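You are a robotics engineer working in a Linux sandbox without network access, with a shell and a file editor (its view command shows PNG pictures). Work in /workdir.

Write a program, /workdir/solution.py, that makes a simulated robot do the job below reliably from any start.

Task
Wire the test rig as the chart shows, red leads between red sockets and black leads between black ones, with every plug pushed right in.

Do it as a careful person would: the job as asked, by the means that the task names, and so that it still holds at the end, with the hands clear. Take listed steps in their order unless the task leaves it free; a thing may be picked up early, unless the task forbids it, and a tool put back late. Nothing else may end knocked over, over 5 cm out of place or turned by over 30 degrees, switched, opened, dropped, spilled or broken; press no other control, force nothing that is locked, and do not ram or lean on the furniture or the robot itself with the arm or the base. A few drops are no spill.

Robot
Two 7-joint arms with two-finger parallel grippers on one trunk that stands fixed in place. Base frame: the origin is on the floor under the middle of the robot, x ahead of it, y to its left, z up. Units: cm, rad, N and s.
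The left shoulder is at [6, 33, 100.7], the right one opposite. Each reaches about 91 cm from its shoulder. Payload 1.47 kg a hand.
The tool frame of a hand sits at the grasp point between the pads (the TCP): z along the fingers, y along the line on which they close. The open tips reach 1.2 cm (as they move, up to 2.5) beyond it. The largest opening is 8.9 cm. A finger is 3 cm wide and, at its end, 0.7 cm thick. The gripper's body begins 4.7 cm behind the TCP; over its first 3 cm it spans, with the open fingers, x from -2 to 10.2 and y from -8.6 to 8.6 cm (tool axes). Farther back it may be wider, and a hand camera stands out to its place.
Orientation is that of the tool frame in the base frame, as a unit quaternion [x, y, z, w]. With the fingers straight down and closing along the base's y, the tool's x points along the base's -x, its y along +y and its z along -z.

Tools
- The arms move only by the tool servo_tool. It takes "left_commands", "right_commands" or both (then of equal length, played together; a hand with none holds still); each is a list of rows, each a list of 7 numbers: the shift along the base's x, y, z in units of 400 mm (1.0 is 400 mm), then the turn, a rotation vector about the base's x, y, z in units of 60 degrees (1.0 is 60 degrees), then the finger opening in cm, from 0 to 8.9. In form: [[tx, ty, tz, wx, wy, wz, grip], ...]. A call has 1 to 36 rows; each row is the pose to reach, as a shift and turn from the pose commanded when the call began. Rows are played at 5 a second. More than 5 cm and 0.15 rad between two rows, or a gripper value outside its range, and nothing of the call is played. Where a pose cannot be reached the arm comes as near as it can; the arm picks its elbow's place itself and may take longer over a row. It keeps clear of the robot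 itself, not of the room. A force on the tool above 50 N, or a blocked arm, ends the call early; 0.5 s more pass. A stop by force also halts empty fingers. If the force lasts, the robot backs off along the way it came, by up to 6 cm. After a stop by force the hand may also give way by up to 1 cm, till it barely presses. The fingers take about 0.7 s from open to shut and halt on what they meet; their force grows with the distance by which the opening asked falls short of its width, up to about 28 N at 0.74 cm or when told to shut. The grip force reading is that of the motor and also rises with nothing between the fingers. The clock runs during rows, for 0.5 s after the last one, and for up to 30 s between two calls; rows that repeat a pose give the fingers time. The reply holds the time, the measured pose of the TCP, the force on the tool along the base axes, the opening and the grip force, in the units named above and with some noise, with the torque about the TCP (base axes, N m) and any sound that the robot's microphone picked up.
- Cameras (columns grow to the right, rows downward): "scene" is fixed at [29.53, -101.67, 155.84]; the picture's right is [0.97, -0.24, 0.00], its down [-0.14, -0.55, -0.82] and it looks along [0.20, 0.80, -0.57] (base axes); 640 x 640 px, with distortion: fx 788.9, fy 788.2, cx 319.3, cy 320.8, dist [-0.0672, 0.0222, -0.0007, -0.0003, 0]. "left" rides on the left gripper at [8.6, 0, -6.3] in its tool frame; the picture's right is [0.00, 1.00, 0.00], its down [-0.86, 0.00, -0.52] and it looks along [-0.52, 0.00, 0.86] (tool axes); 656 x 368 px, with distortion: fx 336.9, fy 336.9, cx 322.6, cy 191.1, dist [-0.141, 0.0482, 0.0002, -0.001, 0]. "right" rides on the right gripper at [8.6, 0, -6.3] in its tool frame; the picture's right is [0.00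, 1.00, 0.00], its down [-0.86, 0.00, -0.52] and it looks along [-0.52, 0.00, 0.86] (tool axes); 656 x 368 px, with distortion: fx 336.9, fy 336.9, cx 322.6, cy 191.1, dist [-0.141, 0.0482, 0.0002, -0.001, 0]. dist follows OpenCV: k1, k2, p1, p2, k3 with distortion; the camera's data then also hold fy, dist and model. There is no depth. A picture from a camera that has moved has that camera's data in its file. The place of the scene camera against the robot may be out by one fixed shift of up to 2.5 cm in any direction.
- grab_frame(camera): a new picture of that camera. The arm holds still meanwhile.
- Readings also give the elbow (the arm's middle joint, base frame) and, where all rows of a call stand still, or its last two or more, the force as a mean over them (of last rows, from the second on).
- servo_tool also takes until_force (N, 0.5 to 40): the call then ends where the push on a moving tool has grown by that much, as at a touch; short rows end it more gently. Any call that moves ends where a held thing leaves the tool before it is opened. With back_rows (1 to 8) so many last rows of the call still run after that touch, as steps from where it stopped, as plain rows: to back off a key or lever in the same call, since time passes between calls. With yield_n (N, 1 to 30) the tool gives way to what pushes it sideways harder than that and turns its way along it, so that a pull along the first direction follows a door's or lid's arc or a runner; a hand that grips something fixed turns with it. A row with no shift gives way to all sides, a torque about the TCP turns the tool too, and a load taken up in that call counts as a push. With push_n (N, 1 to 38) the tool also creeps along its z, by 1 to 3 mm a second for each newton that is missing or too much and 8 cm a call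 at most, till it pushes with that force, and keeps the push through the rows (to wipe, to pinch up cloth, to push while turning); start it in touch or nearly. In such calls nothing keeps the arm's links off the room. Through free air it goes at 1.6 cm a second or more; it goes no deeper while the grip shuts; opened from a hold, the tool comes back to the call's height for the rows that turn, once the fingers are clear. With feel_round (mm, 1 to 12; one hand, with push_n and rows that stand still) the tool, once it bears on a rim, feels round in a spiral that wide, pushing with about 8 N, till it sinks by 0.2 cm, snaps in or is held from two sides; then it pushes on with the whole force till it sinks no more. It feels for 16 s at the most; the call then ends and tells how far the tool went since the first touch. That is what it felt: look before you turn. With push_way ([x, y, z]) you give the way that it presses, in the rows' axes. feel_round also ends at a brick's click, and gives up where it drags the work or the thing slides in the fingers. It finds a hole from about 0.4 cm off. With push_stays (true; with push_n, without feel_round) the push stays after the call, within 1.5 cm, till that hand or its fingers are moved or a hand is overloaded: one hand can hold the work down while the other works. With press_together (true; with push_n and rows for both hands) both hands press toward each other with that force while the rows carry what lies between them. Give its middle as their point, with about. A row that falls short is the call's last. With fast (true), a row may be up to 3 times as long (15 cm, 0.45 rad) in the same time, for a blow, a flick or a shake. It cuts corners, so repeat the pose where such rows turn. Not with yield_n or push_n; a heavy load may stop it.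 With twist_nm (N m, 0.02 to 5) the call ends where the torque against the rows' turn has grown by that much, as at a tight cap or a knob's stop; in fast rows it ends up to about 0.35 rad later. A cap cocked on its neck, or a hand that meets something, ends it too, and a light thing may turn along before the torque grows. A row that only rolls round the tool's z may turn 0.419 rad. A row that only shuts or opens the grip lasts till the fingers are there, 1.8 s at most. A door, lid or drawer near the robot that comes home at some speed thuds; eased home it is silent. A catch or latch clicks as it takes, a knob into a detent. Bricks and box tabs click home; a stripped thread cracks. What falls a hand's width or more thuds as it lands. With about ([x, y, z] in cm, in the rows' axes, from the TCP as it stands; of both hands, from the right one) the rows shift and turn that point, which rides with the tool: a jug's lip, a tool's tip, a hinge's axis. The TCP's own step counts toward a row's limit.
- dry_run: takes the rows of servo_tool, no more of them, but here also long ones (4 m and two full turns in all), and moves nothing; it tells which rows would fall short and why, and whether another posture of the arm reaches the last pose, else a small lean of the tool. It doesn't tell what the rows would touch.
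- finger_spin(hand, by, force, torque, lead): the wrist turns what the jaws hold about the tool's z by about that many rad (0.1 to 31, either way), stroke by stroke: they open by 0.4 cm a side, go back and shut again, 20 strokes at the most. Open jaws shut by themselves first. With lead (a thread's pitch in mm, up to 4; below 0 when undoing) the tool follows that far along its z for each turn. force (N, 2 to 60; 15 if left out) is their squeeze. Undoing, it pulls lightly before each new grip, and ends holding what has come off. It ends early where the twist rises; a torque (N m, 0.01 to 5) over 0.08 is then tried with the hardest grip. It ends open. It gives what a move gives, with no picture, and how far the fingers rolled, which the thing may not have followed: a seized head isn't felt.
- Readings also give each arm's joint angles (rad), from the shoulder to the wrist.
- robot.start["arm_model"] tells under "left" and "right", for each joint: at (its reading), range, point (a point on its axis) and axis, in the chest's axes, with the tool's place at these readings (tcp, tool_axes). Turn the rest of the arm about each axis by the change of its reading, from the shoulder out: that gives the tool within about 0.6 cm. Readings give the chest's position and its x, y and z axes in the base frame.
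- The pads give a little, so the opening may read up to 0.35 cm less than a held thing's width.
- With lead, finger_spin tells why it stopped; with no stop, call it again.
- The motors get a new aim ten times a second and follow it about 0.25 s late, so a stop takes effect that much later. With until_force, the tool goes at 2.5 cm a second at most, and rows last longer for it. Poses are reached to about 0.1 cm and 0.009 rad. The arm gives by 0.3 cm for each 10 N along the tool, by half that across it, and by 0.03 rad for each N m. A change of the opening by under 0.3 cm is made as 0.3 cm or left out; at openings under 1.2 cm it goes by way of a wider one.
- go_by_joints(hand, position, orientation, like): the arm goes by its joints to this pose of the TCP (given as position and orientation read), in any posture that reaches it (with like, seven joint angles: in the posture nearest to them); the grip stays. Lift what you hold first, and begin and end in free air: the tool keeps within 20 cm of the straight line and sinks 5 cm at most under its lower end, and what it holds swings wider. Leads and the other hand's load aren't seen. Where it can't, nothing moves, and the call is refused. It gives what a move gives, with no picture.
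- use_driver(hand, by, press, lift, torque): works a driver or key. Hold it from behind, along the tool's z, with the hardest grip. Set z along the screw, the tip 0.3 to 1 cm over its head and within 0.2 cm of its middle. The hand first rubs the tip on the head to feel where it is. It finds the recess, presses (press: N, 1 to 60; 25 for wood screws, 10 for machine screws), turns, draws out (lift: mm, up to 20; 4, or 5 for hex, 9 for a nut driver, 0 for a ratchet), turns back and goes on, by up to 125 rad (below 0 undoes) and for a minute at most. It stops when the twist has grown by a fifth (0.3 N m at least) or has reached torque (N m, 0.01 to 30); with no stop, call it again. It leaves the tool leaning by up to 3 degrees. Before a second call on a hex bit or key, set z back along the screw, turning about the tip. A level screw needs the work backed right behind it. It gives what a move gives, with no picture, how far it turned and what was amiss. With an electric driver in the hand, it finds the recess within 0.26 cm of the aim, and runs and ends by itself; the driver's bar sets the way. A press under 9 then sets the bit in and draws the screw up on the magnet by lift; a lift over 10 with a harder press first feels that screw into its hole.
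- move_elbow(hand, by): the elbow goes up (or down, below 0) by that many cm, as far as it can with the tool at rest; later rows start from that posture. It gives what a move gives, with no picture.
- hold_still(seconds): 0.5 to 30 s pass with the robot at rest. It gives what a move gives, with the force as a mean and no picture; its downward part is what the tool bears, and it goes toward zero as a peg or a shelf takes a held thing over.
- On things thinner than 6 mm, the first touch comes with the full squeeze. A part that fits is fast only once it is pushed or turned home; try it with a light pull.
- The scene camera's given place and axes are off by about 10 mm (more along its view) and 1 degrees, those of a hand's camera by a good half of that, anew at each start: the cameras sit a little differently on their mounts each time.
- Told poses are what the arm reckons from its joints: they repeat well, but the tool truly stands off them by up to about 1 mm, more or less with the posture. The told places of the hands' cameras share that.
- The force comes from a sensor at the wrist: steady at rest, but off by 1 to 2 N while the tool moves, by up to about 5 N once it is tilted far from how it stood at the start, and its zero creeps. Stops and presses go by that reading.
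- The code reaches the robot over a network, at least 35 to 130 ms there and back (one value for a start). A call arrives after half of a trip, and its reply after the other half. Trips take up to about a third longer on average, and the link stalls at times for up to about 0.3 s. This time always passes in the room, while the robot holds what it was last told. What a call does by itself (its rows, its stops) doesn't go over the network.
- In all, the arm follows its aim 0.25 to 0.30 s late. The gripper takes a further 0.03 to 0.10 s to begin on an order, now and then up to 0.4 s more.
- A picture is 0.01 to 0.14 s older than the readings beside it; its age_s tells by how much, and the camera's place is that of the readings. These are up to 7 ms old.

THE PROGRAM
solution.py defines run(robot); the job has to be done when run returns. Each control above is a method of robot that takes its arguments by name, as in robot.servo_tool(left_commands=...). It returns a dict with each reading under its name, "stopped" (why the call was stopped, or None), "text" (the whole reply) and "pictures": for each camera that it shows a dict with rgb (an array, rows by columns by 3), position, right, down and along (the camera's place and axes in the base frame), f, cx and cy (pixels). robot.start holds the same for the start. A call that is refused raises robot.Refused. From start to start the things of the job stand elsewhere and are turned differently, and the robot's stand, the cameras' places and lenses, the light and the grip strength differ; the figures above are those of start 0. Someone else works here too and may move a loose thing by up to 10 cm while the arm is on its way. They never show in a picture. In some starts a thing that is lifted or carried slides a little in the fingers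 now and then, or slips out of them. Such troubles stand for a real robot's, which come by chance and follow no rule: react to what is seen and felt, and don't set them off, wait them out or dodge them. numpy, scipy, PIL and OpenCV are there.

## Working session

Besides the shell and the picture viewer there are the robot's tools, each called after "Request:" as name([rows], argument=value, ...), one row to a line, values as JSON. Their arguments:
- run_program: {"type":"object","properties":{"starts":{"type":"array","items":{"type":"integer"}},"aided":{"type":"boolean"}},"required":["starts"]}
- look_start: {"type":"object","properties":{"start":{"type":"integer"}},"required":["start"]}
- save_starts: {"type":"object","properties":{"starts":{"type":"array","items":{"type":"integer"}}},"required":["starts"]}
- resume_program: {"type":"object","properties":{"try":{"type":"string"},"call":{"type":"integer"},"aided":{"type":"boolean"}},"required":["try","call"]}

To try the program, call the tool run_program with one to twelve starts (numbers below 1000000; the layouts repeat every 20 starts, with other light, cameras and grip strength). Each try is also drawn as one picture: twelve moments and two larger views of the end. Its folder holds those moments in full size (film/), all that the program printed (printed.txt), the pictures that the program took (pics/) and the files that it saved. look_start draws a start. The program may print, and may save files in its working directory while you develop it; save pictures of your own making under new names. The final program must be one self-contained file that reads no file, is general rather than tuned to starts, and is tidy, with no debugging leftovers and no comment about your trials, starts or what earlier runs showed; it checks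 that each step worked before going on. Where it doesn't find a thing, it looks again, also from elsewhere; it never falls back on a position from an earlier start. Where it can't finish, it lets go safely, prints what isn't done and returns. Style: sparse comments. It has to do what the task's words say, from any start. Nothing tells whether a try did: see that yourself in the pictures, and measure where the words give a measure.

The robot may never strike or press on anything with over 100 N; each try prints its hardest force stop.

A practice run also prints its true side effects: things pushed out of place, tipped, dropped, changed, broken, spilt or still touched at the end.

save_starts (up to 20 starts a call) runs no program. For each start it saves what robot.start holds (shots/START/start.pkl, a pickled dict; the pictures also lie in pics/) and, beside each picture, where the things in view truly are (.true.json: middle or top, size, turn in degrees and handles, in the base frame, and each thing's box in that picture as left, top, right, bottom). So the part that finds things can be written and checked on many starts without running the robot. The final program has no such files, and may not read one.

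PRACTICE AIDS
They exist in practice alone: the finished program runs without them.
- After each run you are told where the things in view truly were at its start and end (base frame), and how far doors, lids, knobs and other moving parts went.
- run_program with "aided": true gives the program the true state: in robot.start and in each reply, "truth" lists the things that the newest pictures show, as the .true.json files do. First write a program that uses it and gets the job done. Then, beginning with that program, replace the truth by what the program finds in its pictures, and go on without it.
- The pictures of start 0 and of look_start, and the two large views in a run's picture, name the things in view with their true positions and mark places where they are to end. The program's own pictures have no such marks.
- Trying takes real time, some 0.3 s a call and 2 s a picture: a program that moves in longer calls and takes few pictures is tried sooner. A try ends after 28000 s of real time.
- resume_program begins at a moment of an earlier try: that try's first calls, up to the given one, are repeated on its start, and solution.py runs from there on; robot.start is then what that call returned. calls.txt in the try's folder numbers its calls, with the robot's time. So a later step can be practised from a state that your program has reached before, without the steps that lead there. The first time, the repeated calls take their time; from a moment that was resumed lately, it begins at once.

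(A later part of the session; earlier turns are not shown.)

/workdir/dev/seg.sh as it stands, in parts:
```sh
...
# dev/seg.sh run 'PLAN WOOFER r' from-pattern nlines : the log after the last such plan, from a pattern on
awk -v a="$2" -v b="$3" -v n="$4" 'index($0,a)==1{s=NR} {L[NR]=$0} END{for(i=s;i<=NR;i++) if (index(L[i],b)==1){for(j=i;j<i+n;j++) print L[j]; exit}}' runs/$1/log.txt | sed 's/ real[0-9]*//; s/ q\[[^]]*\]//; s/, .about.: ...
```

Request:
run_program(starts=[101,102,105,107,108,109,113,114,115,117,118,119], aided=true)

```text
start 101: the program crashed; ended at 1666 s after 782 calls; force stops 0; side effects: none; picture: runs/026_start101/film.png
truly, at the start (base frame, cm): red test lead middle [38.6, 41.1, 74.3]; red banana plug middle [34.1, 52.9, 74.6], turned -174.0 degrees; red banana plug middle [38.3, 53.7, 74.6], turned -170.0 degrees; black test lead middle [42.6, 27.1, 74.3]; black banana plug middle [43.0, 39.8, 74.7], turned -85.0 degrees; black banana plug middle [47.4, 38.8, 74.6], turned 167.0 degrees; red test lead middle [45.7, -0.6, 74.3]; red banana plug middle [45.4, 10.9, 74.6], turned 174.0 degrees; red banana plug middle [49.6, 10.5, 74.6], turned 173.0 degrees; black test lead middle [30.2, 4.4, 73.8]; black banana plug middle [35.2, 16.1, 74.6], turned -34.0 degrees; black banana plug middle [38.6, 13.7, 74.6], turned -34.0 degrees; red test lead middle [36.6, -24.4, 74.3]; red banana plug middle [34.6, -11.9, 74.6], turned 142.0 degrees; red banana plug middle [38.8, -12.0, 74.6], turned 178.0 degrees; black test lead middle [46.5, -20.9, 74.3]
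truly, at the end (base frame, cm): red test lead middle [53.9, 32.3, 80.0]; red banana plug middle [56.1, 27.2, 80.8], turned -48.0 degrees; black test lead middle [56.1, 26.7, 82.9]; black banana plug middle [59.4, 37.6, 81.3], turned 98.0 degrees; black banana plug middle [56.2, 23.8, 80.8], turned 17.0 degrees; red test lead middle [55.2, 3.8, 82.8]; red banana plug middle [56.4, 18.2, 80.8], turned 64.0 degrees; red banana plug middle [57.6, -5.5, 82.8], turned -59.0 degrees; black test lead middle [54.9, 0.6, 83.2]; black banana plug middle [56.5, 14.8, 80.8], turned 59.0 degrees; black banana plug middle [57.3, -8.9, 82.8], turned 30.0 degrees; red test lead middle [57.9, -6.5, 84.7]; red banana plug middle [56.7, 9.2, 80.8], turned 54.0 degrees; red banana plug middle [56.4, -19.0, 82.8], turned 16.0 degrees; black test lead middle [54.7, -10.2, 83.2]; black banana plug middle [56.8, 5.8, 80.8], turned 44.0 degrees
Traceback (most recent call last):
  File "solution.py", line 2187, in run
    print(_verdict(robot), 'pulls', sum(l.startswith('PULLED') for l in L), 'strokes', sum(l.startswith('STROKE') for l in L), 'leant', sum('leant' in l for l in L), 'troubles', sum(l.startswith(('OUT-', 'LOW-', 'HIGH-')) for l in L), *[l for l in L if l.startswith('Not done')])
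          ~~~~~~~~^^^^^^^
  File "solution.py", line 2131, in _verdict
    a, b = where(T[i + 1]), where(T[i + 2])
                            ~~~~~^^^^^^^^^^
  File "solution.py", line 2125, in where
    return k if norm(S[k][:2] - t['centre'][:2]) < 1.0 and t['tilt'] < 10 else None
                                                           ~^^^^^^^^
KeyError: 'tilt'

start 102: the program ran to its end; ended at 1165 s after 535 calls; force stops 0; side effects: none; picture: runs/026_start102/film.png
truly, at the start (base frame, cm): red test lead middle [44.7, 21.1, 74.3]; red banana plug middle [44.9, 33.7, 74.6], turned 133.0 degrees; red banana plug middle [49.0, 33.0, 74.6], turned 168.0 degrees; black test lead middle [53.4, 24.4, 74.3]; black banana plug middle [54.0, 37.0, 74.6], turned 166.0 degrees; black banana plug middle [58.1, 36.1, 74.6], turned 167.0 degrees; red test lead middle [57.2, 0.3, 74.3]; red banana plug middle [54.4, 12.7, 74.6], turned 145.0 degrees; red banana plug middle [58.6, 12.9, 74.6], turned -178.0 degrees; black test lead middle [47.5, -8.9, 74.3]; black banana plug middle [45.3, 3.6, 74.6], turned 35.0 degrees; black banana plug middle [49.5, 3.5, 74.6], turned -179.0 degrees; red test lead middle [42.2, -31.3, 74.3]; red banana plug middle [43.3, -18.4, 74.6], turned -14.0 degrees; red banana plug middle [47.9, -20.3, 74.6], turned -16.0 degrees; black test lead middle [57.6, -29.0, 74.3]
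truly, at the end (base frame, cm): red test lead middle [65.9, 20.7, 81.3]; red banana plug middle [67.7, 30.8, 81.3], turned 112.0 degrees; red banana plug middle [66.3, 17.3, 80.8], turned 31.0 degrees; black test lead middle [65.3, 18.1, 81.7]; black banana plug middle [67.6, 27.4, 81.3], turned 98.0 degrees; black banana plug middle [66.1, 13.9, 80.8], turned 28.0 degrees; red test lead middle [63.2, -5.1, 84.4]; red banana plug middle [67.0, -15.7, 82.8], turned -35.0 degrees; red banana plug middle [65.8, 8.3, 80.8], turned 65.0 degrees; black test lead middle [64.4, -9.3, 82.9]; black banana plug middle [65.5, 4.9, 80.8], turned 46.0 degrees; black banana plug middle [66.6, -19.0, 82.8], turned -32.0 degrees; red test lead middle [64.0, -16.4, 82.8]; red banana plug middle [65.2, -0.7, 80.8], turned 48.0 degrees; red banana plug middle [65.3, -29.0, 82.8], turned -35.0 degrees; black test lead middle [63.7, -19.5, 83.3]
verdict ok heights known 10 pulls 0 strokes 0 leant 0 troubles 0

start 105: the program ran to its end; ended at 1437 s after 641 calls; force stops 0; side effects: none; picture: runs/026_start105/film.png
truly, at the start (base frame, cm): red test lead middle [38.9, 21.0, 74.3]; red banana plug middle [31.4, 31.2, 74.6], turned 170.0 degrees; red banana plug middle [35.1, 33.1, 74.6], turned -154.0 degrees; black test lead middle [42.2, 35.0, 74.3]; black banana plug middle [37.2, 46.6, 74.6], turned -168.0 degrees; black banana plug middle [41.3, 47.6, 74.6], turned -167.0 degrees; red test lead middle [32.7, -4.7, 74.3]; red banana plug middle [37.9, 6.8, 74.6], turned 109.0 degrees; red banana plug middle [41.4, 4.4, 74.6], turned 145.0 degrees; black test lead middle [27.7, 5.9, 74.3]; black banana plug middle [28.2, 18.5, 74.6], turned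 -11.0 degrees; black banana plug middle [32.3, 17.7, 74.6], turned 167.0 degrees; red test lead middle [33.5, -31.0, 74.3]; red banana plug middle [28.9, -19.1, 74.6], turned 14.0 degrees; red banana plug middle [32.3, -18.7, 74.6], turned 12.0 degrees; black test lead middle [37.8, -28.9, 74.4]
truly, at the end (base frame, cm): red test lead middle [56.6, 27.4, 88.6]; red banana plug middle [49.8, 22.4, 80.8], turned 21.0 degrees; red banana plug middle [50.6, 34.8, 81.3], turned 118.0 degrees; black test lead middle [47.4, 26.7, 81.1]; black banana plug middle [51.0, 31.4, 81.3], turned 42.0 degrees; black banana plug middle [49.9, 19.0, 80.8], turned -14.0 degrees; red test lead middle [48.0, -0.3, 83.2]; red banana plug middle [50.1, 13.4, 80.8], turned 62.0 degrees; red banana plug middle [49.0, -10.1, 82.8], turned -2.0 degrees; black test lead middle [47.4, -3.5, 82.9]; black banana plug middle [50.2, 10.0, 80.8], turned 62.0 degrees; black banana plug middle [49.2, -13.5, 82.8], turned -16.0 degrees; red test lead middle [49.1, -11.3, 84.2]; red banana plug middle [50.4, 4.3, 80.8], turned 50.0 degrees; red banana plug middle [49.6, -23.5, 82.8], turned 17.0 degrees; black test lead middle [48.7, -13.4, 85.2]
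verdict ok heights known 10 pulls 0 strokes 0 leant 0 troubles 4

start 107: the program ran to its end; ended at 1866 s after 801 calls; force stops 0; side effects: none; picture: runs/026_start107/film.png
truly, at the start (base frame, cm): red test lead middle [31.5, 26.2, 74.3]; red banana plug middle [25.5, 37.3, 74.6], turned 152.0 degrees; red banana plug middle [29.4, 38.7, 74.6], turned -162.0 degrees; black test lead middle [37.9, 25.2, 74.3]; black banana plug middle [34.0, 37.0, 74.6], turned 52.0 degrees; black banana plug middle [38.0, 38.0, 74.6], turned -168.0 degrees; red test lead middle [35.6, -0.3, 74.3]; red banana plug middle [34.2, 12.2, 74.6], turned 122.0 degrees; red banana plug middle [38.4, 12.0, 74.6], turned 175.0 degrees; black test lead middle [22.6, -9.8, 74.3]; black banana plug middle [24.8, 2.7, 74.6], turned -20.0 degrees; black banana plug middle [28.7, 1.3, 74.6], turned -19.0 degrees; red test lead middle [29.8, -31.7, 74.3]; red banana plug middle [25.9, -19.9, 74.6], turned 79.0 degrees; red banana plug middle [30.0, -18.9, 74.6], turned 151.0 degrees; black test lead middle [36.4, -32.6, 74.3]
truly, at the end (base frame, cm): red test lead middle [46.6, 18.4, 83.0]; red banana plug middle [48.1, 29.7, 81.3], turned 92.0 degrees; red banana plug middle [44.2, 16.8, 80.8], turned 36.0 degrees; black test lead middle [45.8, 20.8, 81.5]; black banana plug middle [48.5, 26.3, 81.3], turned 172.0 degrees; black banana plug middle [44.2, 13.4, 80.8], turned 23.0 degrees; red test lead middle [42.9, -5.9, 83.9]; red banana plug middle [44.3, 7.8, 80.8], turned 69.0 degrees; red banana plug middle [47.5, -14.6, 82.8], turned -41.0 degrees; black test lead middle [42.7, -9.7, 82.1]; black banana plug middle [44.3, 4.4, 80.8], turned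 55.0 degrees; black banana plug middle [46.9, -17.9, 82.8], turned -58.0 degrees; red test lead middle [43.8, -16.4, 83.2]; red banana plug middle [44.3, -1.2, 80.8], turned 52.0 degrees; red banana plug middle [45.1, -27.9, 82.8], turned -28.0 degrees; black test lead middle [42.3, -18.4, 82.8]
verdict ok heights known 10 pulls 0 strokes 4 leant 0 troubles 5

start 108: the program ran to its end; ended at 2307 s after 1009 calls; force stops 0; side effects: none; picture: runs/026_start108/film.png
truly, at the start (base frame, cm): red test lead middle [31.9, 39.7, 74.4]; red banana plug middle [28.0, 51.6, 74.6], turned -177.0 degrees; red banana plug middle [32.1, 52.5, 74.6], turned -170.0 degrees; black test lead middle [33.8, 34.3, 74.3]; black banana plug middle [37.5, 46.4, 74.7], turned -124.0 degrees; black banana plug middle [41.2, 44.6, 74.6], turned 154.0 degrees; red test lead middle [43.3, -4.8, 74.3]; red banana plug middle [38.8, 7.0, 74.6], turned 13.0 degrees; red banana plug middle [42.9, 7.8, 74.6], turned -170.0 degrees; black test lead middle [30.3, 2.1, 74.3]; black banana plug middle [29.8, 14.8, 74.6], turned 171.0 degrees; black banana plug middle [34.0, 14.3, 74.6], turned 172.0 degrees; red test lead middle [32.9, -28.4, 74.3]; red banana plug middle [31.4, -15.8, 74.6], turned 140.0 degrees; red banana plug middle [35.6, -16.1, 74.6], turned 176.0 degrees; black test lead middle [41.7, -20.1, 74.3]
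truly, at the end (base frame, cm): red test lead middle [48.4, 29.6, 80.6]; red banana plug middle [53.6, 40.6, 81.3], turned 14.0 degrees; red banana plug middle [51.1, 27.9, 80.8], turned -60.0 degrees; black test lead middle [43.9, 29.0, 77.5]; black banana plug middle [51.0, 24.5, 80.8], turned -53.0 degrees; black banana plug middle [41.7, 42.0, 74.7], turned 151.0 degrees; red test lead middle [49.6, 4.9, 84.2]; red banana plug middle [50.9, 18.9, 80.8], turned 81.0 degrees; red banana plug middle [53.0, -5.2, 82.8], turned -51.0 degrees; black test lead middle [50.2, 1.2, 83.0]; black banana plug middle [50.9, 15.5, 80.8], turned 77.0 degrees; black banana plug middle [52.3, -8.5, 82.8], turned -40.0 degrees; red test lead middle [49.9, -5.6, 83.7]; red banana plug middle [50.8, 9.9, 80.8], turned 61.0 degrees; red banana plug middle [50.2, -18.4, 82.8], turned 12.0 degrees; black test lead middle [33.7, -12.4, 74.3]
verdict ["BAD ('IN', 'black') None"] heights known 9 pulls 1 strokes 3 leant 0 troubles 30 Not done: the black lead from HIGH to TWEETER. Not done: the black lead from OUT to IN.

start 109: the program ran to its end; ended at 1599 s after 657 calls; force stops 0; side effects: none; picture: runs/026_start109/film.png
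truly, at the start (base frame, cm): red test lead middle [30.3, 17.0, 74.6]; red banana plug middle [25.6, 29.2, 74.6], turned -163.0 degrees; red banana plug middle [29.5, 29.1, 74.6], turned -164.0 degrees; black test lead middle [36.0, 16.5, 74.4]; black banana plug middle [37.1, 28.9, 74.6], turned 171.0 degrees; black banana plug middle [40.2, 28.5, 74.6], turned 167.0 degrees; red test lead middle [34.6, -10.5, 74.3]; red banana plug middle [32.7, 2.0, 74.6], turned 69.0 degrees; red banana plug middle [36.9, 1.9, 74.6], turned 177.0 degrees; black test lead middle [22.9, -4.5, 74.3]; black banana plug middle [25.0, 8.0, 74.6], turned -19.0 degrees; black banana plug middle [29.0, 6.6, 74.6], turned 162.0 degrees; red test lead middle [22.1, -33.6, 74.2]; red banana plug middle [24.6, -21.2, 74.6], turned -22.0 degrees; red banana plug middle [28.5, -22.8, 74.6], turned -22.0 degrees; black test lead middle [35.2, -27.5, 74.3]
truly, at the end (base frame, cm): red test lead middle [44.1, 21.0, 81.7]; red banana plug middle [48.1, 31.4, 81.3], turned 98.0 degrees; red banana plug middle [43.5, 17.9, 80.8], turned 19.0 degrees; black test lead middle [43.8, 18.3, 84.2]; black banana plug middle [43.5, 14.4, 80.9], turned -115.0 degrees; black banana plug middle [47.6, 28.0, 81.3], turned 6.0 degrees; red test lead middle [42.8, -4.9, 84.1]; red banana plug middle [43.4, 8.9, 80.8], turned 62.0 degrees; red banana plug middle [46.3, -13.8, 82.8], turned -13.0 degrees; black test lead middle [43.7, -8.4, 83.5]; black banana plug middle [43.3, 5.5, 80.8], turned 87.0 degrees; black banana plug middle [46.4, -17.2, 82.8], turned -13.0 degrees; red test lead middle [44.3, -15.2, 84.2]; red banana plug middle [43.2, -0.1, 80.8], turned 50.0 degrees; red banana plug middle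 [46.6, -27.3, 82.8], turned 6.0 degrees; black test lead middle [42.3, -17.7, 83.2]
verdict ok heights known 10 pulls 1 strokes 8 leant 0 troubles 5

start 113: the program ran to its end; ended at 1423 s after 636 calls; force stops 0; side effects: none; picture: runs/026_start113/film.png
truly, at the start (base frame, cm): red test lead middle [23.9, 27.3, 74.3]; red banana plug middle [24.8, 39.9, 74.6], turned 130.0 degrees; red banana plug middle [28.8, 38.9, 74.6], turned 165.0 degrees; black test lead middle [31.1, 18.0, 74.3]; black banana plug middle [31.4, 30.7, 74.6], turned 167.0 degrees; black banana plug middle [35.5, 29.9, 74.6], turned 168.0 degrees; red test lead middle [39.1, -0.7, 74.3]; red banana plug middle [33.6, 10.7, 74.6], turned 158.0 degrees; red banana plug middle [37.6, 11.9, 74.6], turned -165.0 degrees; black test lead middle [23.0, -12.6, 74.3]; black banana plug middle [23.8, 0.0, 74.6], turned -10.0 degrees; black banana plug middle [27.9, -0.9, 74.6], turned 166.0 degrees; red test lead middle [25.1, -35.4, 74.4]; red banana plug middle [23.9, -22.8, 74.6], turned -5.0 degrees; red banana plug middle [27.8, -23.3, 74.6], turned -2.0 degrees; black test lead middle [30.9, -31.6, 74.4]
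truly, at the end (base frame, cm): red test lead middle [45.1, 21.0, 81.0]; red banana plug middle [43.7, 31.1, 81.3], turned 102.0 degrees; red banana plug middle [47.9, 18.5, 80.8], turned 12.0 degrees; black test lead middle [44.6, 18.0, 81.3]; black banana plug middle [43.6, 27.7, 81.3], turned 89.0 degrees; black banana plug middle [47.8, 15.1, 80.9], turned -5.0 degrees; red test lead middle [44.3, -4.9, 83.1]; red banana plug middle [47.5, 9.5, 80.8], turned 26.0 degrees; red banana plug middle [45.0, -14.5, 82.8], turned -19.0 degrees; black test lead middle [45.5, -7.2, 84.3]; black banana plug middle [47.4, 6.1, 80.8], turned 45.0 degrees; black banana plug middle [44.9, -17.9, 82.8], turned 21.0 degrees; red test lead middle [46.4, -14.6, 84.9]; red banana plug middle [47.1, 0.5, 80.8], turned 97.0 degrees; red banana plug middle [44.8, -28.0, 82.8], turned -3.0 degrees; black test lead middle [44.8, -17.9, 85.7]
verdict ok heights known 10 pulls 0 strokes 10 leant 0 troubles 2

start 114: the program ran to its end; ended at 1130 s after 520 calls; force stops 0; side effects: none; picture: runs/026_start114/film.png
truly, at the start (base frame, cm): red test lead middle [42.5, 33.8, 74.3]; red banana plug middle [40.3, 46.2, 74.6], turned 56.0 degrees; red banana plug middle [44.5, 46.2, 74.6], turned 179.0 degrees; black test lead middle [50.1, 29.9, 74.4]; black banana plug middle [48.6, 41.0, 74.6], turned 169.0 degrees; black banana plug middle [52.7, 40.3, 74.6], turned -10.0 degrees; red test lead middle [52.5, 1.7, 74.4]; red banana plug middle [50.2, 15.0, 74.6], turned 1.0 degrees; red banana plug middle [56.0, 13.2, 74.6], turned -178.0 degrees; black test lead middle [55.5, 10.8, 74.3]; black banana plug middle [50.3, 22.1, 74.6], turned -172.0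 degrees; black banana plug middle [54.4, 23.6, 74.6], turned -164.0 degrees; red test lead middle [43.0, -25.9, 74.3]; red banana plug middle [40.3, -13.5, 74.6], turned 146.0 degrees; red banana plug middle [44.5, -13.3, 74.6], turned -179.0 degrees; black test lead middle [57.1, -25.2, 74.3]
truly, at the end (base frame, cm): red test lead middle [60.7, 30.6, 81.1]; red banana plug middle [59.1, 40.3, 81.3], turned 94.0 degrees; red banana plug middle [65.1, 27.2, 80.8], turned 19.0 degrees; black test lead middle [60.6, 30.2, 81.9]; black banana plug middle [65.1, 23.8, 80.8], turned 47.0 degrees; black banana plug middle [59.1, 36.9, 81.3], turned 38.0 degrees; red test lead middle [63.3, 4.7, 84.2]; red banana plug middle [65.0, 18.2, 80.8], turned 103.0 degrees; red banana plug middle [63.2, -4.4, 82.8], turned -34.0 degrees; black test lead middle [63.0, 4.2, 84.7]; black banana plug middle [65.0, 14.8, 80.8], turned 63.0 degrees; black banana plug middle [63.3, -7.8, 83.1], turned 11.0 degrees; red test lead middle [65.0, -5.8, 84.7]; red banana plug middle [64.9, 9.2, 80.8], turned 61.0 degrees; red banana plug middle [64.0, -17.9, 82.8], turned 17.0 degrees; black test lead middle [68.1, -8.5, 86.7]
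verdict ["HIGH ('WOOFER', 'black') 0.3"] heights known 10 pulls 1 strokes 0 leant 0 troubles 0

start 115: the program ran to its end; ended at 3048 s after 1372 calls; force stops 0; side effects: none; picture: runs/026_start115/film.png
truly, at the start (base frame, cm): red test lead middle [36.5, 17.5, 74.3]; red banana plug middle [36.0, 29.5, 74.6], turned 167.0 degrees; red banana plug middle [40.1, 28.7, 74.6], turned -10.0 degrees; black test lead middle [46.7, 26.6, 74.3]; black banana plug middle [43.3, 38.8, 74.6], turned -176.0 degrees; black banana plug middle [47.5, 39.3, 74.6], turned -175.0 degrees; red test lead middle [50.9, 0.1, 74.3]; red banana plug middle [46.3, 11.8, 74.6], turned 155.0 degrees; red banana plug middle [50.4, 12.7, 74.6], turned -169.0 degrees; black test lead middle [34.7, -3.2, 74.3]; black banana plug middle [33.2, 9.4, 74.6], turned -1.0 degrees; black banana plug middle [37.4, 9.2, 74.6], turned 177.0 degrees; red test lead middle [33.9, -35.0, 74.3]; red banana plug middle [33.0, -22.4, 74.6], turned 137.0 degrees; red banana plug middle [37.2, -22.9, 74.6], turned 173.0 degrees; black test lead middle [43.1, -31.8, 74.3]
truly, at the end (base frame, cm): red test lead middle [58.3, 17.6, 83.3]; red banana plug middle [59.7, 29.8, 81.3], turned 101.0 degrees; red banana plug middle [57.8, 16.3, 80.8], turned -17.0 degrees; black test lead middle [57.1, 20.8, 81.6]; black banana plug middle [60.0, 26.4, 81.3], turned 50.0 degrees; black banana plug middle [57.8, 12.9, 80.8], turned -14.0 degrees; red test lead middle [56.6, -5.6, 84.8]; red banana plug middle [53.1, -15.2, 82.8], turned 68.0 degrees; red banana plug middle [57.9, 7.3, 80.8], turned -38.0 degrees; black test lead middle [53.0, -9.6, 83.0]; black banana plug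 middle [57.9, 3.9, 80.8], turned 34.0 degrees; black banana plug middle [53.3, -18.6, 82.8], turned -23.0 degrees; red test lead middle [55.6, -16.6, 84.9]; red banana plug middle [58.0, -1.7, 80.8], turned 41.0 degrees; red banana plug middle [53.7, -28.7, 82.8], turned -58.0 degrees; black test lead middle [50.3, -10.8, 78.0]
verdict ok heights known 10 pulls 0 strokes 68 leant 15 troubles 23 Not done: the black lead from HIGH to TWEETER.

start 117: the program ran to its end; ended at 1962 s after 945 calls; force stops 0; side effects: none; picture: runs/026_start117/film.png
truly, at the start (base frame, cm): red test lead middle [35.7, 20.0, 74.3]; red banana plug middle [34.6, 32.6, 74.6], turned 138.0 degrees; red banana plug middle [38.8, 32.3, 74.6], turned 174.0 degrees; black test lead middle [44.5, 27.7, 74.3]; black banana plug middle [43.3, 40.2, 74.6], turned 174.0 degrees; black banana plug middle [47.5, 40.0, 74.6], turned 175.0 degrees; red test lead middle [40.9, -11.7, 74.3]; red banana plug middle [42.9, 0.8, 74.6], turned 161.0 degrees; red banana plug middle [46.9, -0.5, 74.6], turned 160.0 degrees; black test lead middle [43.0, 3.0, 74.3]; black banana plug middle [45.7, 12.3, 74.6], turned -169.0 degrees; black banana plug middle [49.8, 13.1, 74.6], turned -169.0 degrees; red test lead middle [38.5, -34.2, 74.3]; red banana plug middle [35.8, -21.8, 74.6], turned 126.0 degrees; red banana plug middle [40.0, -21.6, 74.6], turned -178.0 degrees; black test lead middle [43.3, -27.0, 74.3]
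truly, at the end (base frame, cm): red test lead middle [53.8, 25.4, 80.4]; red banana plug middle [58.5, 30.8, 81.3], turned -16.0 degrees; red banana plug middle [56.2, 17.2, 80.8], turned 27.0 degrees; black test lead middle [54.9, 23.2, 81.7]; black banana plug middle [59.4, 27.5, 81.3], turned 58.0 degrees; black banana plug middle [56.2, 13.8, 80.8], turned 24.0 degrees; red test lead middle [53.5, -5.8, 83.2]; red banana plug middle [56.2, 8.2, 80.8], turned 64.0 degrees; red banana plug middle [54.5, -15.3, 82.8], turned -30.0 degrees; black test lead middle [54.0, -9.4, 84.4]; black banana plug middle [55.0, -18.7, 82.8], turned 6.0 degrees; black banana plug middle [56.2, 4.8, 80.8], turned -37.0 degrees; red test lead middle [54.8, -16.7, 84.4]; red banana plug middle [56.5, -28.7, 82.8], turned 42.0 degrees; red banana plug middle [56.2, -0.8, 80.8], turned -133.0 degrees; black test lead middle [54.6, -19.3, 84.3]
verdict ok heights known 10 pulls 2 strokes 12 leant 0 troubles 8

start 118: the program ran to its end; ended at 1126 s after 488 calls; force stops 0; side effects: none; picture: runs/026_start118/film.png
truly, at the start (base frame, cm): red test lead middle [33.4, 35.2, 74.3]; red banana plug middle [35.3, 47.7, 74.6], turned -17.0 degrees; red banana plug middle [39.3, 46.4, 74.6], turned 160.0 degrees; black test lead middle [43.4, 36.2, 74.3]; black banana plug middle [43.4, 48.8, 74.6], turned 169.0 degrees; black banana plug middle [47.6, 48.1, 74.6], turned 170.0 degrees; red test lead middle [46.7, 9.2, 74.3]; red banana plug middle [44.1, 21.5, 74.6], turned 145.0 degrees; red banana plug middle [48.3, 21.7, 74.6], turned -179.0 degrees; black test lead middle [32.0, 7.8, 74.2]; black banana plug middle [33.4, 20.4, 74.6], turned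 -17.0 degrees; black banana plug middle [37.5, 19.2, 74.6], turned -17.0 degrees; red test lead middle [39.1, -25.4, 74.4]; red banana plug middle [33.0, -14.3, 74.6], turned 15.0 degrees; red banana plug middle [37.2, -13.0, 74.6], turned 19.0 degrees; black test lead middle [41.8, -23.7, 75.3]
truly, at the end (base frame, cm): red test lead middle [56.2, 31.6, 80.5]; red banana plug middle [55.7, 41.0, 81.3], turned 160.0 degrees; red banana plug middle [57.5, 27.1, 80.8], turned -54.0 degrees; black test lead middle [55.1, 33.6, 82.7]; black banana plug middle [56.0, 37.6, 81.3], turned 155.0 degrees; black banana plug middle [57.2, 23.7, 80.8], turned -8.0 degrees; red test lead middle [54.9, 4.9, 82.8]; red banana plug middle [56.7, 18.1, 80.8], turned 30.0 degrees; red banana plug middle [57.2, -5.4, 82.9], turned 14.0 degrees; black test lead middle [55.2, 0.6, 83.6]; black banana plug middle [56.3, 14.7, 80.8], turned 49.0 degrees; black banana plug middle [57.3, -8.8, 82.8], turned 38.0 degrees; red test lead middle [55.1, -5.9, 83.6]; red banana plug middle [55.8, 9.2, 80.8], turned 61.0 degrees; red banana plug middle [57.4, -18.9, 82.8], turned 12.0 degrees; black test lead middle [55.2, -9.6, 84.9]
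verdict ok heights known 10 pulls 0 strokes 0 leant 0 troubles 1

start 119: the program ran to its end; ended at 1322 s after 552 calls; force stops 0; side effects: none; picture: runs/026_start119/film.png
truly, at the start (base frame, cm): red test lead middle [28.1, 17.3, 74.3]; red banana plug middle [24.2, 29.3, 74.6], turned 139.0 degrees; red banana plug middle [28.4, 29.9, 74.6], turned -173.0 degrees; black test lead middle [37.2, 28.6, 74.3]; black banana plug middle [38.2, 41.2, 74.6], turned 164.0 degrees; black banana plug middle [42.3, 40.2, 74.6], turned 165.0 degrees; red test lead middle [33.5, -4.0, 74.3]; red banana plug middle [31.6, 7.9, 74.6], turned 7.0 degrees; red banana plug middle [36.4, 9.0, 74.6], turned 168.0 degrees; black test lead middle [22.1, -9.2, 74.3]; black banana plug middle [23.2, 3.5, 74.6], turned -6.0 degrees; black banana plug middle [25.6, 2.5, 74.6], turned -8.0 degrees; red test lead middle [29.2, -34.9, 74.3]; red banana plug middle [24.2, -23.3, 74.6], turned 158.0 degrees; red banana plug middle [28.3, -22.3, 74.6], turned -168.0 degrees; black test lead middle [38.4, -27.8, 74.3]
truly, at the end (base frame, cm): red test lead middle [46.7, 20.1, 81.4]; red banana plug middle [49.6, 30.4, 81.3], turned 95.0 degrees; red banana plug middle [46.7, 16.8, 80.8], turned 26.0 degrees; black test lead middle [46.3, 21.3, 81.1]; black banana plug middle [49.2, 27.0, 81.3], turned 52.0 degrees; black banana plug middle [46.9, 13.4, 80.8], turned -15.0 degrees; red test lead middle [45.1, -5.6, 81.9]; red banana plug middle [47.3, 7.8, 80.8], turned 27.0 degrees; red banana plug middle [48.5, -14.4, 82.8], turned -65.0 degrees; black test lead middle [47.3, -7.6, 83.2]; black banana plug middle [48.6, -17.8, 82.8], turned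 63.0 degrees; black banana plug middle [47.5, 4.5, 80.8], turned 3.0 degrees; red test lead middle [47.9, -16.3, 84.7]; red banana plug middle [47.9, -1.1, 80.8], turned 51.0 degrees; red banana plug middle [48.9, -27.9, 82.8], turned -35.0 degrees; black test lead middle [52.3, -17.5, 90.0]
verdict ok heights known 10 pulls 0 strokes 4 leant 0 troubles 1
```

```bash
cd /workdir; cat > dev/tr.sh <<'E'
#!/bin/sh
# compact list of plans and troubles
awk '/^  #[0-9]/{n=$1; if ($0 ~ /leant/) printf " LEANT%s", n} /^PLAN/{printf "\n%s %s %s %s:", n, $2, substr($3,1,1), ($0 ~ /left cost/ ? "L":"R")} /^SHIFT/{printf "\n%s shift %s %s %s:", n, substr($2,1,1), ($0 ~ /left cost/ ? "L":"R"), ($0 ~ / cord /?"cord":($0 ~ / ends /?"ends":"barrel"))} /^PUSHED/{printf " %s%s", $2, ($3=="True"?"!":"")} /^PULLED/{printf " pull%s", $2} /^STROKE/{printf "~"} /^(OUT-|LOW-|HIGH-)/{sub(/^[^:]*: /,""); printf " [%s %s]", n, substr($0,1,52)} /^(The |Not done)/{printf " [%s]", $0} /^SEEN/{printf " s%s", $2} END{print ""}' runs/$1/log.txt
E
chmod +x dev/tr.sh; for s in 101 108 115; do echo "== $s"; dev/tr.sh 026_start$s; done; dev/tr.sh 026_start114 | grep pull
```

```text
== 101
 s1
#21 TWEETER r L: 2.01! s2
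#55 HIGH r R: 2.09! s3
#87 TWEETER b R: 1.97! s4
#119 HIGH b R: 2.05! s5
#152 WOOFER r R: 1.73 1.43~~~~ 1.74! s6
#216 LOW r R: 2.00! s7
#250 WOOFER b L: 1.95! s8
#285 LOW b R: 2.12! s9
#319 IN r L: 2.09! s10
#356 shift r L ends: [#368 the fingers closed to 0.0 cm, which is not the width] s11
#381 OUT r L: [#390 the fingers met something on their way to a plug] s12
#402 OUT r L: [#411 the fingers met something on their way to a plug] s13 [#426 the other end of a red lead was not found] s14 [#434 the other end of a red lead was not found] s15
#442 shift r L cord: s16
#466 OUT r L: 1.39 1.78! pull0.87~~~~ 1.30 2.06 [#527 the fingers missed a plug that stands in its socket] s17
#539 OUT r L: 1.90 1.62! pull0.31~~~~ 1.83! s18
#602 IN b L: [#618 the arm has no way from a plug to its socket] s19
#630 IN b R: [#648 the arm has no way from a plug to its socket] s20
#660 IN b L: 1.96! s21
#696 OUT b L: 1.33 1.81! pull1.29~~~~ 2.02! s22 s23 s24
== 108
 s1
#21 TWEETER r L: 1.66! s2
#55 HIGH r R: 1.83! s3
#86 shift b R ends: s4
#118 TWEETER b R: [#125 a plug is no longer where it was seen] s5
#136 WOOFER b R: 1.68! s6
#170 LOW b R: 1.79! s7
#207 WOOFER r R: 1.68! s8
#240 LOW r R: 1.29 1.80! pull0.9~~~ 1.85! s9
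#300 shift b R cord: [#304 the fingers met something on their way to a plug] s10
#315 TWEETER b R: [#322 the fingers met something on their way to a plug] s11
#333 shift b R cord: [#337 the fingers met something on their way to a plug] s12
#349 TWEETER b L: [#358 the fingers met something on their way to a plug] s13
#369 IN r L: 1.73! s14
#403 OUT r L: 1.68! s15
#440 shift b L ends: [#452 the fingers closed to 0.0 cm, which is not the width] s16
#464 TWEETER b R: [#471 the fingers met something on their way to a plug] s17
#482 TWEETER b R: [#489 the fingers met something on their way to a plug] s18
#500 shift b L cord: s19 [#523 no free lead was found] s20
#531 TWEETER b L: [#539 the fingers met something on their way to a plug] s21
#550 TWEETER b R: [#558 the fingers met something on their way to a plug] s22
#569 HIGH b R: [#576 the fingers met something on their way to a plug] s23
#587 shift b R cord: s24
#614 TWEETER b R: [#621 the fingers met something on their way to a plug] s25
#632 TWEETER b R: [#639 the fingers met something on their way to a plug] s26
#650 TWEETER b R: [#658 the fingers met something on their way to a plug] s27
#669 shift b R cord: s28
#692 IN b L: [#702 the fingers met something on their way to a plug] s29
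#716 IN b L: [#724 the fingers met something on their way to a plug] s30
#736 IN b L: [#744 the fingers met something on their way to a plug] s31
#755 shift b L ends: s32
#786 IN b L: [#802 the arm has no way from a plug to its socket] s33
#813 IN b L: 1.69! s34
#845 shift b L cord: s35 [#868 the other end of a black lead was not found] s36 [#876 the other end of a black lead was not found] s37 [#884 the other end of a black lead was not found] s38
#892 shift b L barrel: [#900 a plug is no longer where it was seen] s39 [#912 the other end of a black lead was not found] s40
#921 shift b L cord: [#929 the fingers closed to 0.0 cm, which is not the width] s41 [#940 the other end of a black lead was not found] s42 [#948 the other end of a black lead was not found] s43 [#956 the other end of a black lead was not found] s44
#964 shift b L barrel: [#971 a plug is no longer where it was seen] s45 [#982 the other end of a black lead was not found] s46 s47 s48 [Not done: the black lead from HIGH to TWEETER.] [Not done: the black lead from OUT to IN.]
== 115
 s1
#21 TWEETER r R: 1.63! s2
#55 HIGH r R: 1.66! s3
#86 HIGH b R: 1.71! s4
#119 shift b R cord: s5 [#142 no way was found to take a plug] s6
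#150 shift b R cord: s7 [#172 no way was found to take a plug] s8 [#180 no way was found to take a plug] s9 [#189 no way was found to take a plug] s10 [#197 no way was found to take a plug] s11 [#205 no way was found to take a plug] s12 [#213 no way was found to take a plug] s13 [#222 no way was found to take a plug] s14 [#231 no way was found to take a plug] s15 [#239 no way was found to take a plug] s16 [#247 no way was found to take a plug] s17 [#255 no way was found to take a plug] s18 [#263 no way was found to take a plug] s19 [#271 no way was found to take a plug] s20 [#280 no way was found to take a plug] s21 [#289 no way was found to take a plug] s22 [#297 no way was found to take a plug] s23
#305 WOOFER b R: 1.26 1.29~~~~ 1.59! s24
#372 LOW b R: 1.58! s25
#404 LOW r R: 1.64! s26
#437 WOOFER r R: -0.17~~~~ 0.03~~~~ 0.58~~~~ 1.64 2.29~~~~ 2.24 1.33 [#592 a plug did not go home] s27
#603 WOOFER r R: 0.01~~~~ -0.26~~~~ 1.55 1.57~~~~ 1.71 1.77~~~~ 1.73 1.78 [#763 a plug did not go home] s28
#774 WOOFER r R: 0.18~~~~ LEANT#825 0.28 LEANT#826 LEANT#829 LEANT#830~ LEANT#835 LEANT#836 LEANT#837~ LEANT#838 LEANT#839 LEANT#841 LEANT#842 LEANT#843~ LEANT#848 LEANT#849~ LEANT#850 1.54 2.23~~~~ 1.96 1.58~~~~ 1.64 1.76 [#941 a plug did not go home] s29
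#952 WOOFER r R: -0.12~~~~ -0.15~~~~ -0.13~~~~ 0.21~~~~ -0.08 [#1094 a plug did not go home] s30
#1105 WOOFER r R: 1.62! s31
#1139 IN r R: 1.67! s32
#1172 OUT r L: 1.91! s33
#1208 IN b L: [#1225 the arm has no way from a plug to its socket] s34
#1239 IN b R: 1.77! [The red plug is no longer in WOOFER.] s35 [#1277 the other end of a red lead was not found] s36
#1285 WOOFER r L: 1.97! s37
#1318 OUT b L: 1.80! s38 s39 s40 [Not done: the black lead from HIGH to TWEETER.]
#248 WOOFER b L: 1.65 1.29! pull0.04 s9
```

```bash
cd /workdir && awk '/^  #[0-9]/{n=substr($1,2)+0} n>=299 && n<=360 && ((!/^  #/ && !/^ *[0-9] +r\[/ && !/^(ARCH|STROKE|HELD|FIRST|PU|WAY|   option|TRACK)/) || (/until_force.: 3/) || (/ look / && (n==303||n==321||n==319||n==357||n==355)))' runs/026_start108/log.txt | sed 's/ real[0-9]*//; s/ q\[[^]]*\]//' | cut -c1-175 | head -50; grep TOUCH runs/026_start108/log.txt | awk '{printf "%s ", $0}' | sed 's/TOUCH //g' | cut -c1-1500
```

```text
CROSSING [34.47 40.06 74.49] [0.18 0.13 0.2  0.21]
CROSSING [30.51 33.01 74.68] [0.9]
SEEN 9 views 4 bench 73.99
      0  b[41.01 44.22 74.76][0.42 0.91 0.02]0.94 mate 1 3.2 cord 51 gap 8.8 
      1  b[37.34 46.12 74.7 ][0.42 0.91 0.03]0.84 mate 0 3.2 cord 51 gap 12.4 
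      2  b[ 38.18 -15.79  74.59][0.08 1.   0.05]0.73 mate None 0.0 cord 55 gap 8.7 
SHIFT b[ 38.18 -15.79  74.59][0.08 1.   0.05]0.73 right cost 1.64 grasp 1.40 cord retreat [-0.  0.  1.] axis [-1.  0.  0.] centre [-0.5   0.    2.38] open 2.0
  #303 servo right n10 {'until_force': 3} t690.7 p[37.52, -22.72, 76.89] F[0.1, -0.7, 0.7] w1.95  stopped in row 9 (right hand): the force on the tool changed by as much as wa
TOUCH True [0.32 0.06 1.  ]
HIGH-TWEETER, black: the fingers met something on their way to a plug
SEEN 10 views 4 bench 73.99
      0  b[41.01 44.22 74.76][0.42 0.91 0.02]0.94 mate 1 3.2 cord 51 gap 8.8 
      1  b[37.34 46.12 74.7 ][0.42 0.91 0.03]0.84 mate 0 3.2 cord 51 gap 12.4 
      2  b[ 36.78 -16.56  74.82][-0.35  0.94 -0.02]0.74 mate None 0.0 cord 55 gap 9.9 
PLAN TWEETER b[ 36.78 -16.56  74.82][-0.35  0.94 -0.02]0.74 right cost 5.70 grasp 3.52 barrel retreat [-0.01  0.02  1.  ] axis [-0.98 -0.    0.18] centre [-0.52 -0.    2.31] o
NEAR b[ 36.78 -16.56  74.82][-0.35  0.94 -0.02]0.74 -> b[ 36.68 -16.47  74.72][-0.34  0.94 -0.08]0.76
  #321 servo right n8 {'until_force': 3} t729.3 p[37.02, -17.27, 77.72] F[0.5, -0.7, 0.7] w2.95  stopped in row 4 (right hand): the force on the tool changed by as much as was
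TOUCH True [0.9  0.09 1.  ]
HIGH-TWEETER, black: the fingers met something on their way to a plug
SEEN 11 views 4 bench 73.99
      0  b[41.01 44.22 74.76][0.42 0.91 0.02]0.94 mate 1 3.2 cord 51 gap 8.8 
      1  b[37.34 46.12 74.7 ][0.42 0.91 0.03]0.84 mate 0 3.2 cord 51 gap 12.4 
      2  b[ 36.74 -16.49  74.83][-0.35  0.93 -0.07]0.70 mate None 0.0 cord 55 gap 10.0 
SHIFT b[ 36.74 -16.49  74.83][-0.35  0.93 -0.07]0.70 right cost 1.50 grasp 1.41 cord retreat [-0. -0.  1.] axis [ 1. -0. -0.] centre [-0.5  -0.    2.38] open 2.0
  #336 servo right n10 {'until_force': 3} t776.0 p[38.47, -22.21, 76.85] F[0.3, -0.9, 0.8] w2.0  stopped in row 9 (right hand): the force on the tool changed by as much as was
TOUCH True [0.28 0.06 1.  ]
HIGH-TWEETER, black: the fingers met something on their way to a plug
SEEN 12 views 4 bench 73.99
      0  b[41.01 44.22 74.76][0.42 0.91 0.02]0.94 mate 1 3.2 cord 51 gap 8.8 
      1  b[37.34 46.12 74.7 ][0.42 0.91 0.03]0.84 mate 0 3.2 cord 51 gap 12.4 
      2  b[ 36.76 -16.53  74.77][-0.35  0.94 -0.01]0.73 mate None 0.0 cord 55 gap 10.0 
PLAN TWEETER b[ 36.76 -16.53  74.77][-0.35  0.94 -0.01]0.73 left cost 6.53 grasp 4.00 barrel retreat [-0.24 -0.08  0.97] axis [-1.   -0.    0.09] centre [-0.51 -0.    2.37] op
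NEAR b[ 36.76 -16.53  74.77][-0.35  0.94 -0.01]0.73 -> b[ 36.78 -16.68  74.91][-0.29  0.95 -0.11]0.75
  #357 servo left n7 {'until_force': 3} t834.9 p[36.28, -17.44, 77.35] F[0.3, -0.2, 1.8] w1.88  stopped in row 6 (left hand): the force on the tool changed by as much as was a
TOUCH True [ 0.5  -0.09  1.  ]
HIGH-TWEETER, black: the fingers met something on their way to a plug
True [-0.1   0.09  1.  ] True [ 0.1  -0.15  1.  ] True [-0.13  0.    1.  ] True [-0.27  0.21  1.  ] True [-0.2   0.21  1.  ] True [ 0.08 -0.18  1.  ] True [-0.14  0.09  1.  ] True [0.32 0.06 1.  ] True [0.9  0.09 1.  ] True [0.28 0.06 1.  ] True [ 0.5  -0.09  1.  ] True [-0.08  0.09  1.  ] True [ 0.12 -0.15  1.  ] False [-0.18  0.    1.  ] True [1.1  0.09 1.  ] True [1.18 0.09 1.  ] True [-0.22  0.15  1.  ] True [0.58 0.15 1.  ] True [1.02 0.09 1.  ] True [0.66 0.06 1.  ] True [-0.04  0.06  1.  ] True [0.92 0.21 1.  ] True [1.11 0.09 1.  ] True [1.09 0.09 1.  ] True [-0.06  0.06  1.  ] True [0.7  0.12 1.  ] True [1.12 0.09 1.  ] True [0.84 0.06 1.  ] True [-0.27  0.    1.  ] True [-0.66  0.69  1.  ] True [-0.43  0.33  1.  ] True [-0.04  0.06  1.  ] False [-0.07  0.99  0.  ] 
```

View /workdir/runs/026_start108/seen10.jpg

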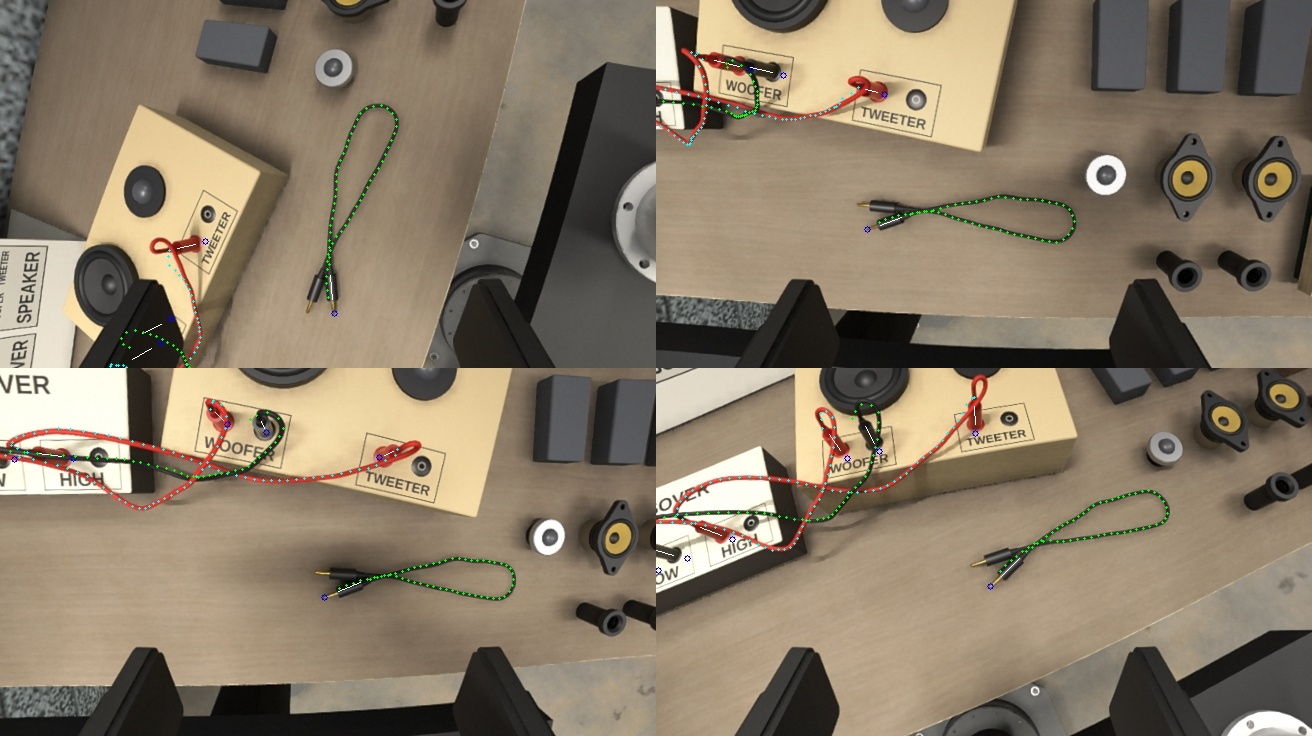

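```bash
cd /workdir && cat > dev/pick.py <<'E'
import sys,cv2,numpy as np
# pick.py out run n:k n:k ... : k-th tile of seenN
out,run=sys.argv[1:3]; ims=[]
for a in sys.argv[3:]:
    n,k=map(int,a.split(':')); im=cv2.imread(f'runs/{run}/seen{n:02d}.jpg'); t=im[368*(k//2):368*(k//2+1),656*(k%2):656*(k%2+1)].copy()
    cv2.putText(t,a,(3,14),0,0.5,(0,255,255)); ims.append(t)
if len(ims)%2: ims.append(ims[0]*0)
cv2.imwrite(out,np.vstack([np.hstack(ims[i:i+2]) for i in range(0,len(ims),2)]))
E
python3 dev/pick.py v/a.png 026_start108 3:2 4:2 28:2 29:2 32:2 34:2 35:2 44:2;  awk '/^  #[0-9]/{n=substr($1,2)+0} n>=844 && n<=930 && ((!/^  #/ && !/^ *[0-9] +r\[/ && !/^(ARCH|STROKE|HELD|FIRST|PU|WAY|   option|TRACK|CROSS|COVER)/))' runs/026_start108/log.txt | cut -c1-150 | head -36
```

```text
SEEN 34 views 4 bench 73.99
      0 IN b[51.   24.51 81.23][-0. -0. -1.]0.84 mate 3 1.4 cord 4 gap 1.4 
      1  b[39.59 -2.11 74.61][0.59 0.81 0.02]0.93 mate 2 2.8 cord 51 gap 9.6 
      2  b[37.14 -0.71 74.79][0.09 0.99 0.09]0.93 mate 1 2.8 cord 51 gap 11.0 
      3  b[47.85 40.95 74.56][ 0.67  0.74 -0.02]0.82 mate 0 1.4 cord 24 gap 2.3 
SHIFT b[47.85 40.95 74.56][ 0.67  0.74 -0.02]0.82 left cost 2.83 grasp 2.56 cord retreat [-0.  0.  1.] axis [ 1.  0. -0.] centre [-0.5  -0.    2.38] o
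TOUCH True [-0.04  0.06  1.  ]
LAY [38.62 36.39 78.08]
SEEN 35 views 4 bench 73.99
      0 IN b[51.   24.51 81.23][-0. -0. -1.]0.84 mate 5 0.1 cord 4 gap 1.4 
      1  b[39.59 -2.11 74.61][0.59 0.81 0.02]0.93 mate 2 2.2 cord 51 gap 9.6 
      2  b[37.14 -0.71 74.79][0.09 0.99 0.09]0.93 mate 1 2.2 cord 51 gap 11.0 
      3  b[41.43 41.73 74.62][0.49 0.87 0.02]0.90 mate 4 0.1 cord 36 gap 8.6 
      4  b[47.85 40.95 74.56][ 0.67  0.74 -0.02]0.82 mate 3 0.1 cord 2 gap 2.3 
      5  b[38.85  3.82 81.42][0.19 0.79 0.59]0.63 mate 0 0.1 cord 33 gap 8.5 
OUT-IN, black: the other end of a black lead was not found
SEEN 36 views 4 bench 73.99
      0 IN b[51.   24.51 81.23][-0. -0. -1.]0.84 mate 5 0.3 cord 4 gap 1.4 
      1  b[39.59 -2.11 74.61][0.59 0.81 0.02]0.93 mate 2 2.0 cord 51 gap 9.6 
      2  b[37.14 -0.71 74.79][0.09 0.99 0.09]0.93 mate 1 2.0 cord 51 gap 11.0 
      3  b[41.44 41.73 74.63][0.49 0.87 0.03]0.91 mate 4 0.9 cord 36 gap 8.6 
      4  b[47.85 40.95 74.56][ 0.67  0.74 -0.02]0.82 mate 3 0.9 cord 2 gap 2.3 
      5  b[38.85  3.82 81.42][0.19 0.79 0.59]0.63 mate 0 0.3 cord 33 gap 8.5 
OUT-IN, black: the other end of a black lead was not found
SEEN 37 views 4 bench 73.99
      0 IN b[51.   24.51 81.23][-0. -0. -1.]0.84 mate 5 0.5 cord 4 gap 1.4 
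      1  b[39.59 -2.11 74.61][0.59 0.81 0.02]0.93 mate 2 1.9 cord 51 gap 9.6 
      2  b[37.14 -0.71 74.79][0.09 0.99 0.09]0.93 mate 1 1.9 cord 51 gap 11.0 
      3  b[41.46 41.72 74.62][0.49 0.87 0.04]0.89 mate 4 1.4 cord 36 gap 8.6 
      4  b[47.85 40.95 74.56][ 0.67  0.74 -0.02]0.82 mate 3 1.4 cord 2 gap 2.3 
      5  b[38.85  3.82 81.42][0.19 0.79 0.59]0.63 mate 0 0.5 cord 33 gap 8.5 
OUT-IN, black: the other end of a black lead was not found
SEEN 38 views 4 bench 73.99
      0 IN b[51.   24.51 81.23][-0. -0. -1.]0.84 mate 5 0.5 cord 14 gap 1.4 
      1  b[39.59 -2.11 74.61][0.59 0.81 0.02]0.93 mate 2 2.0 cord 51 gap 9.6 
      2  b[37.14 -0.71 74.79][0.09 0.99 0.09]0.93 mate 1 2.0 cord 51 gap 11.0 
```

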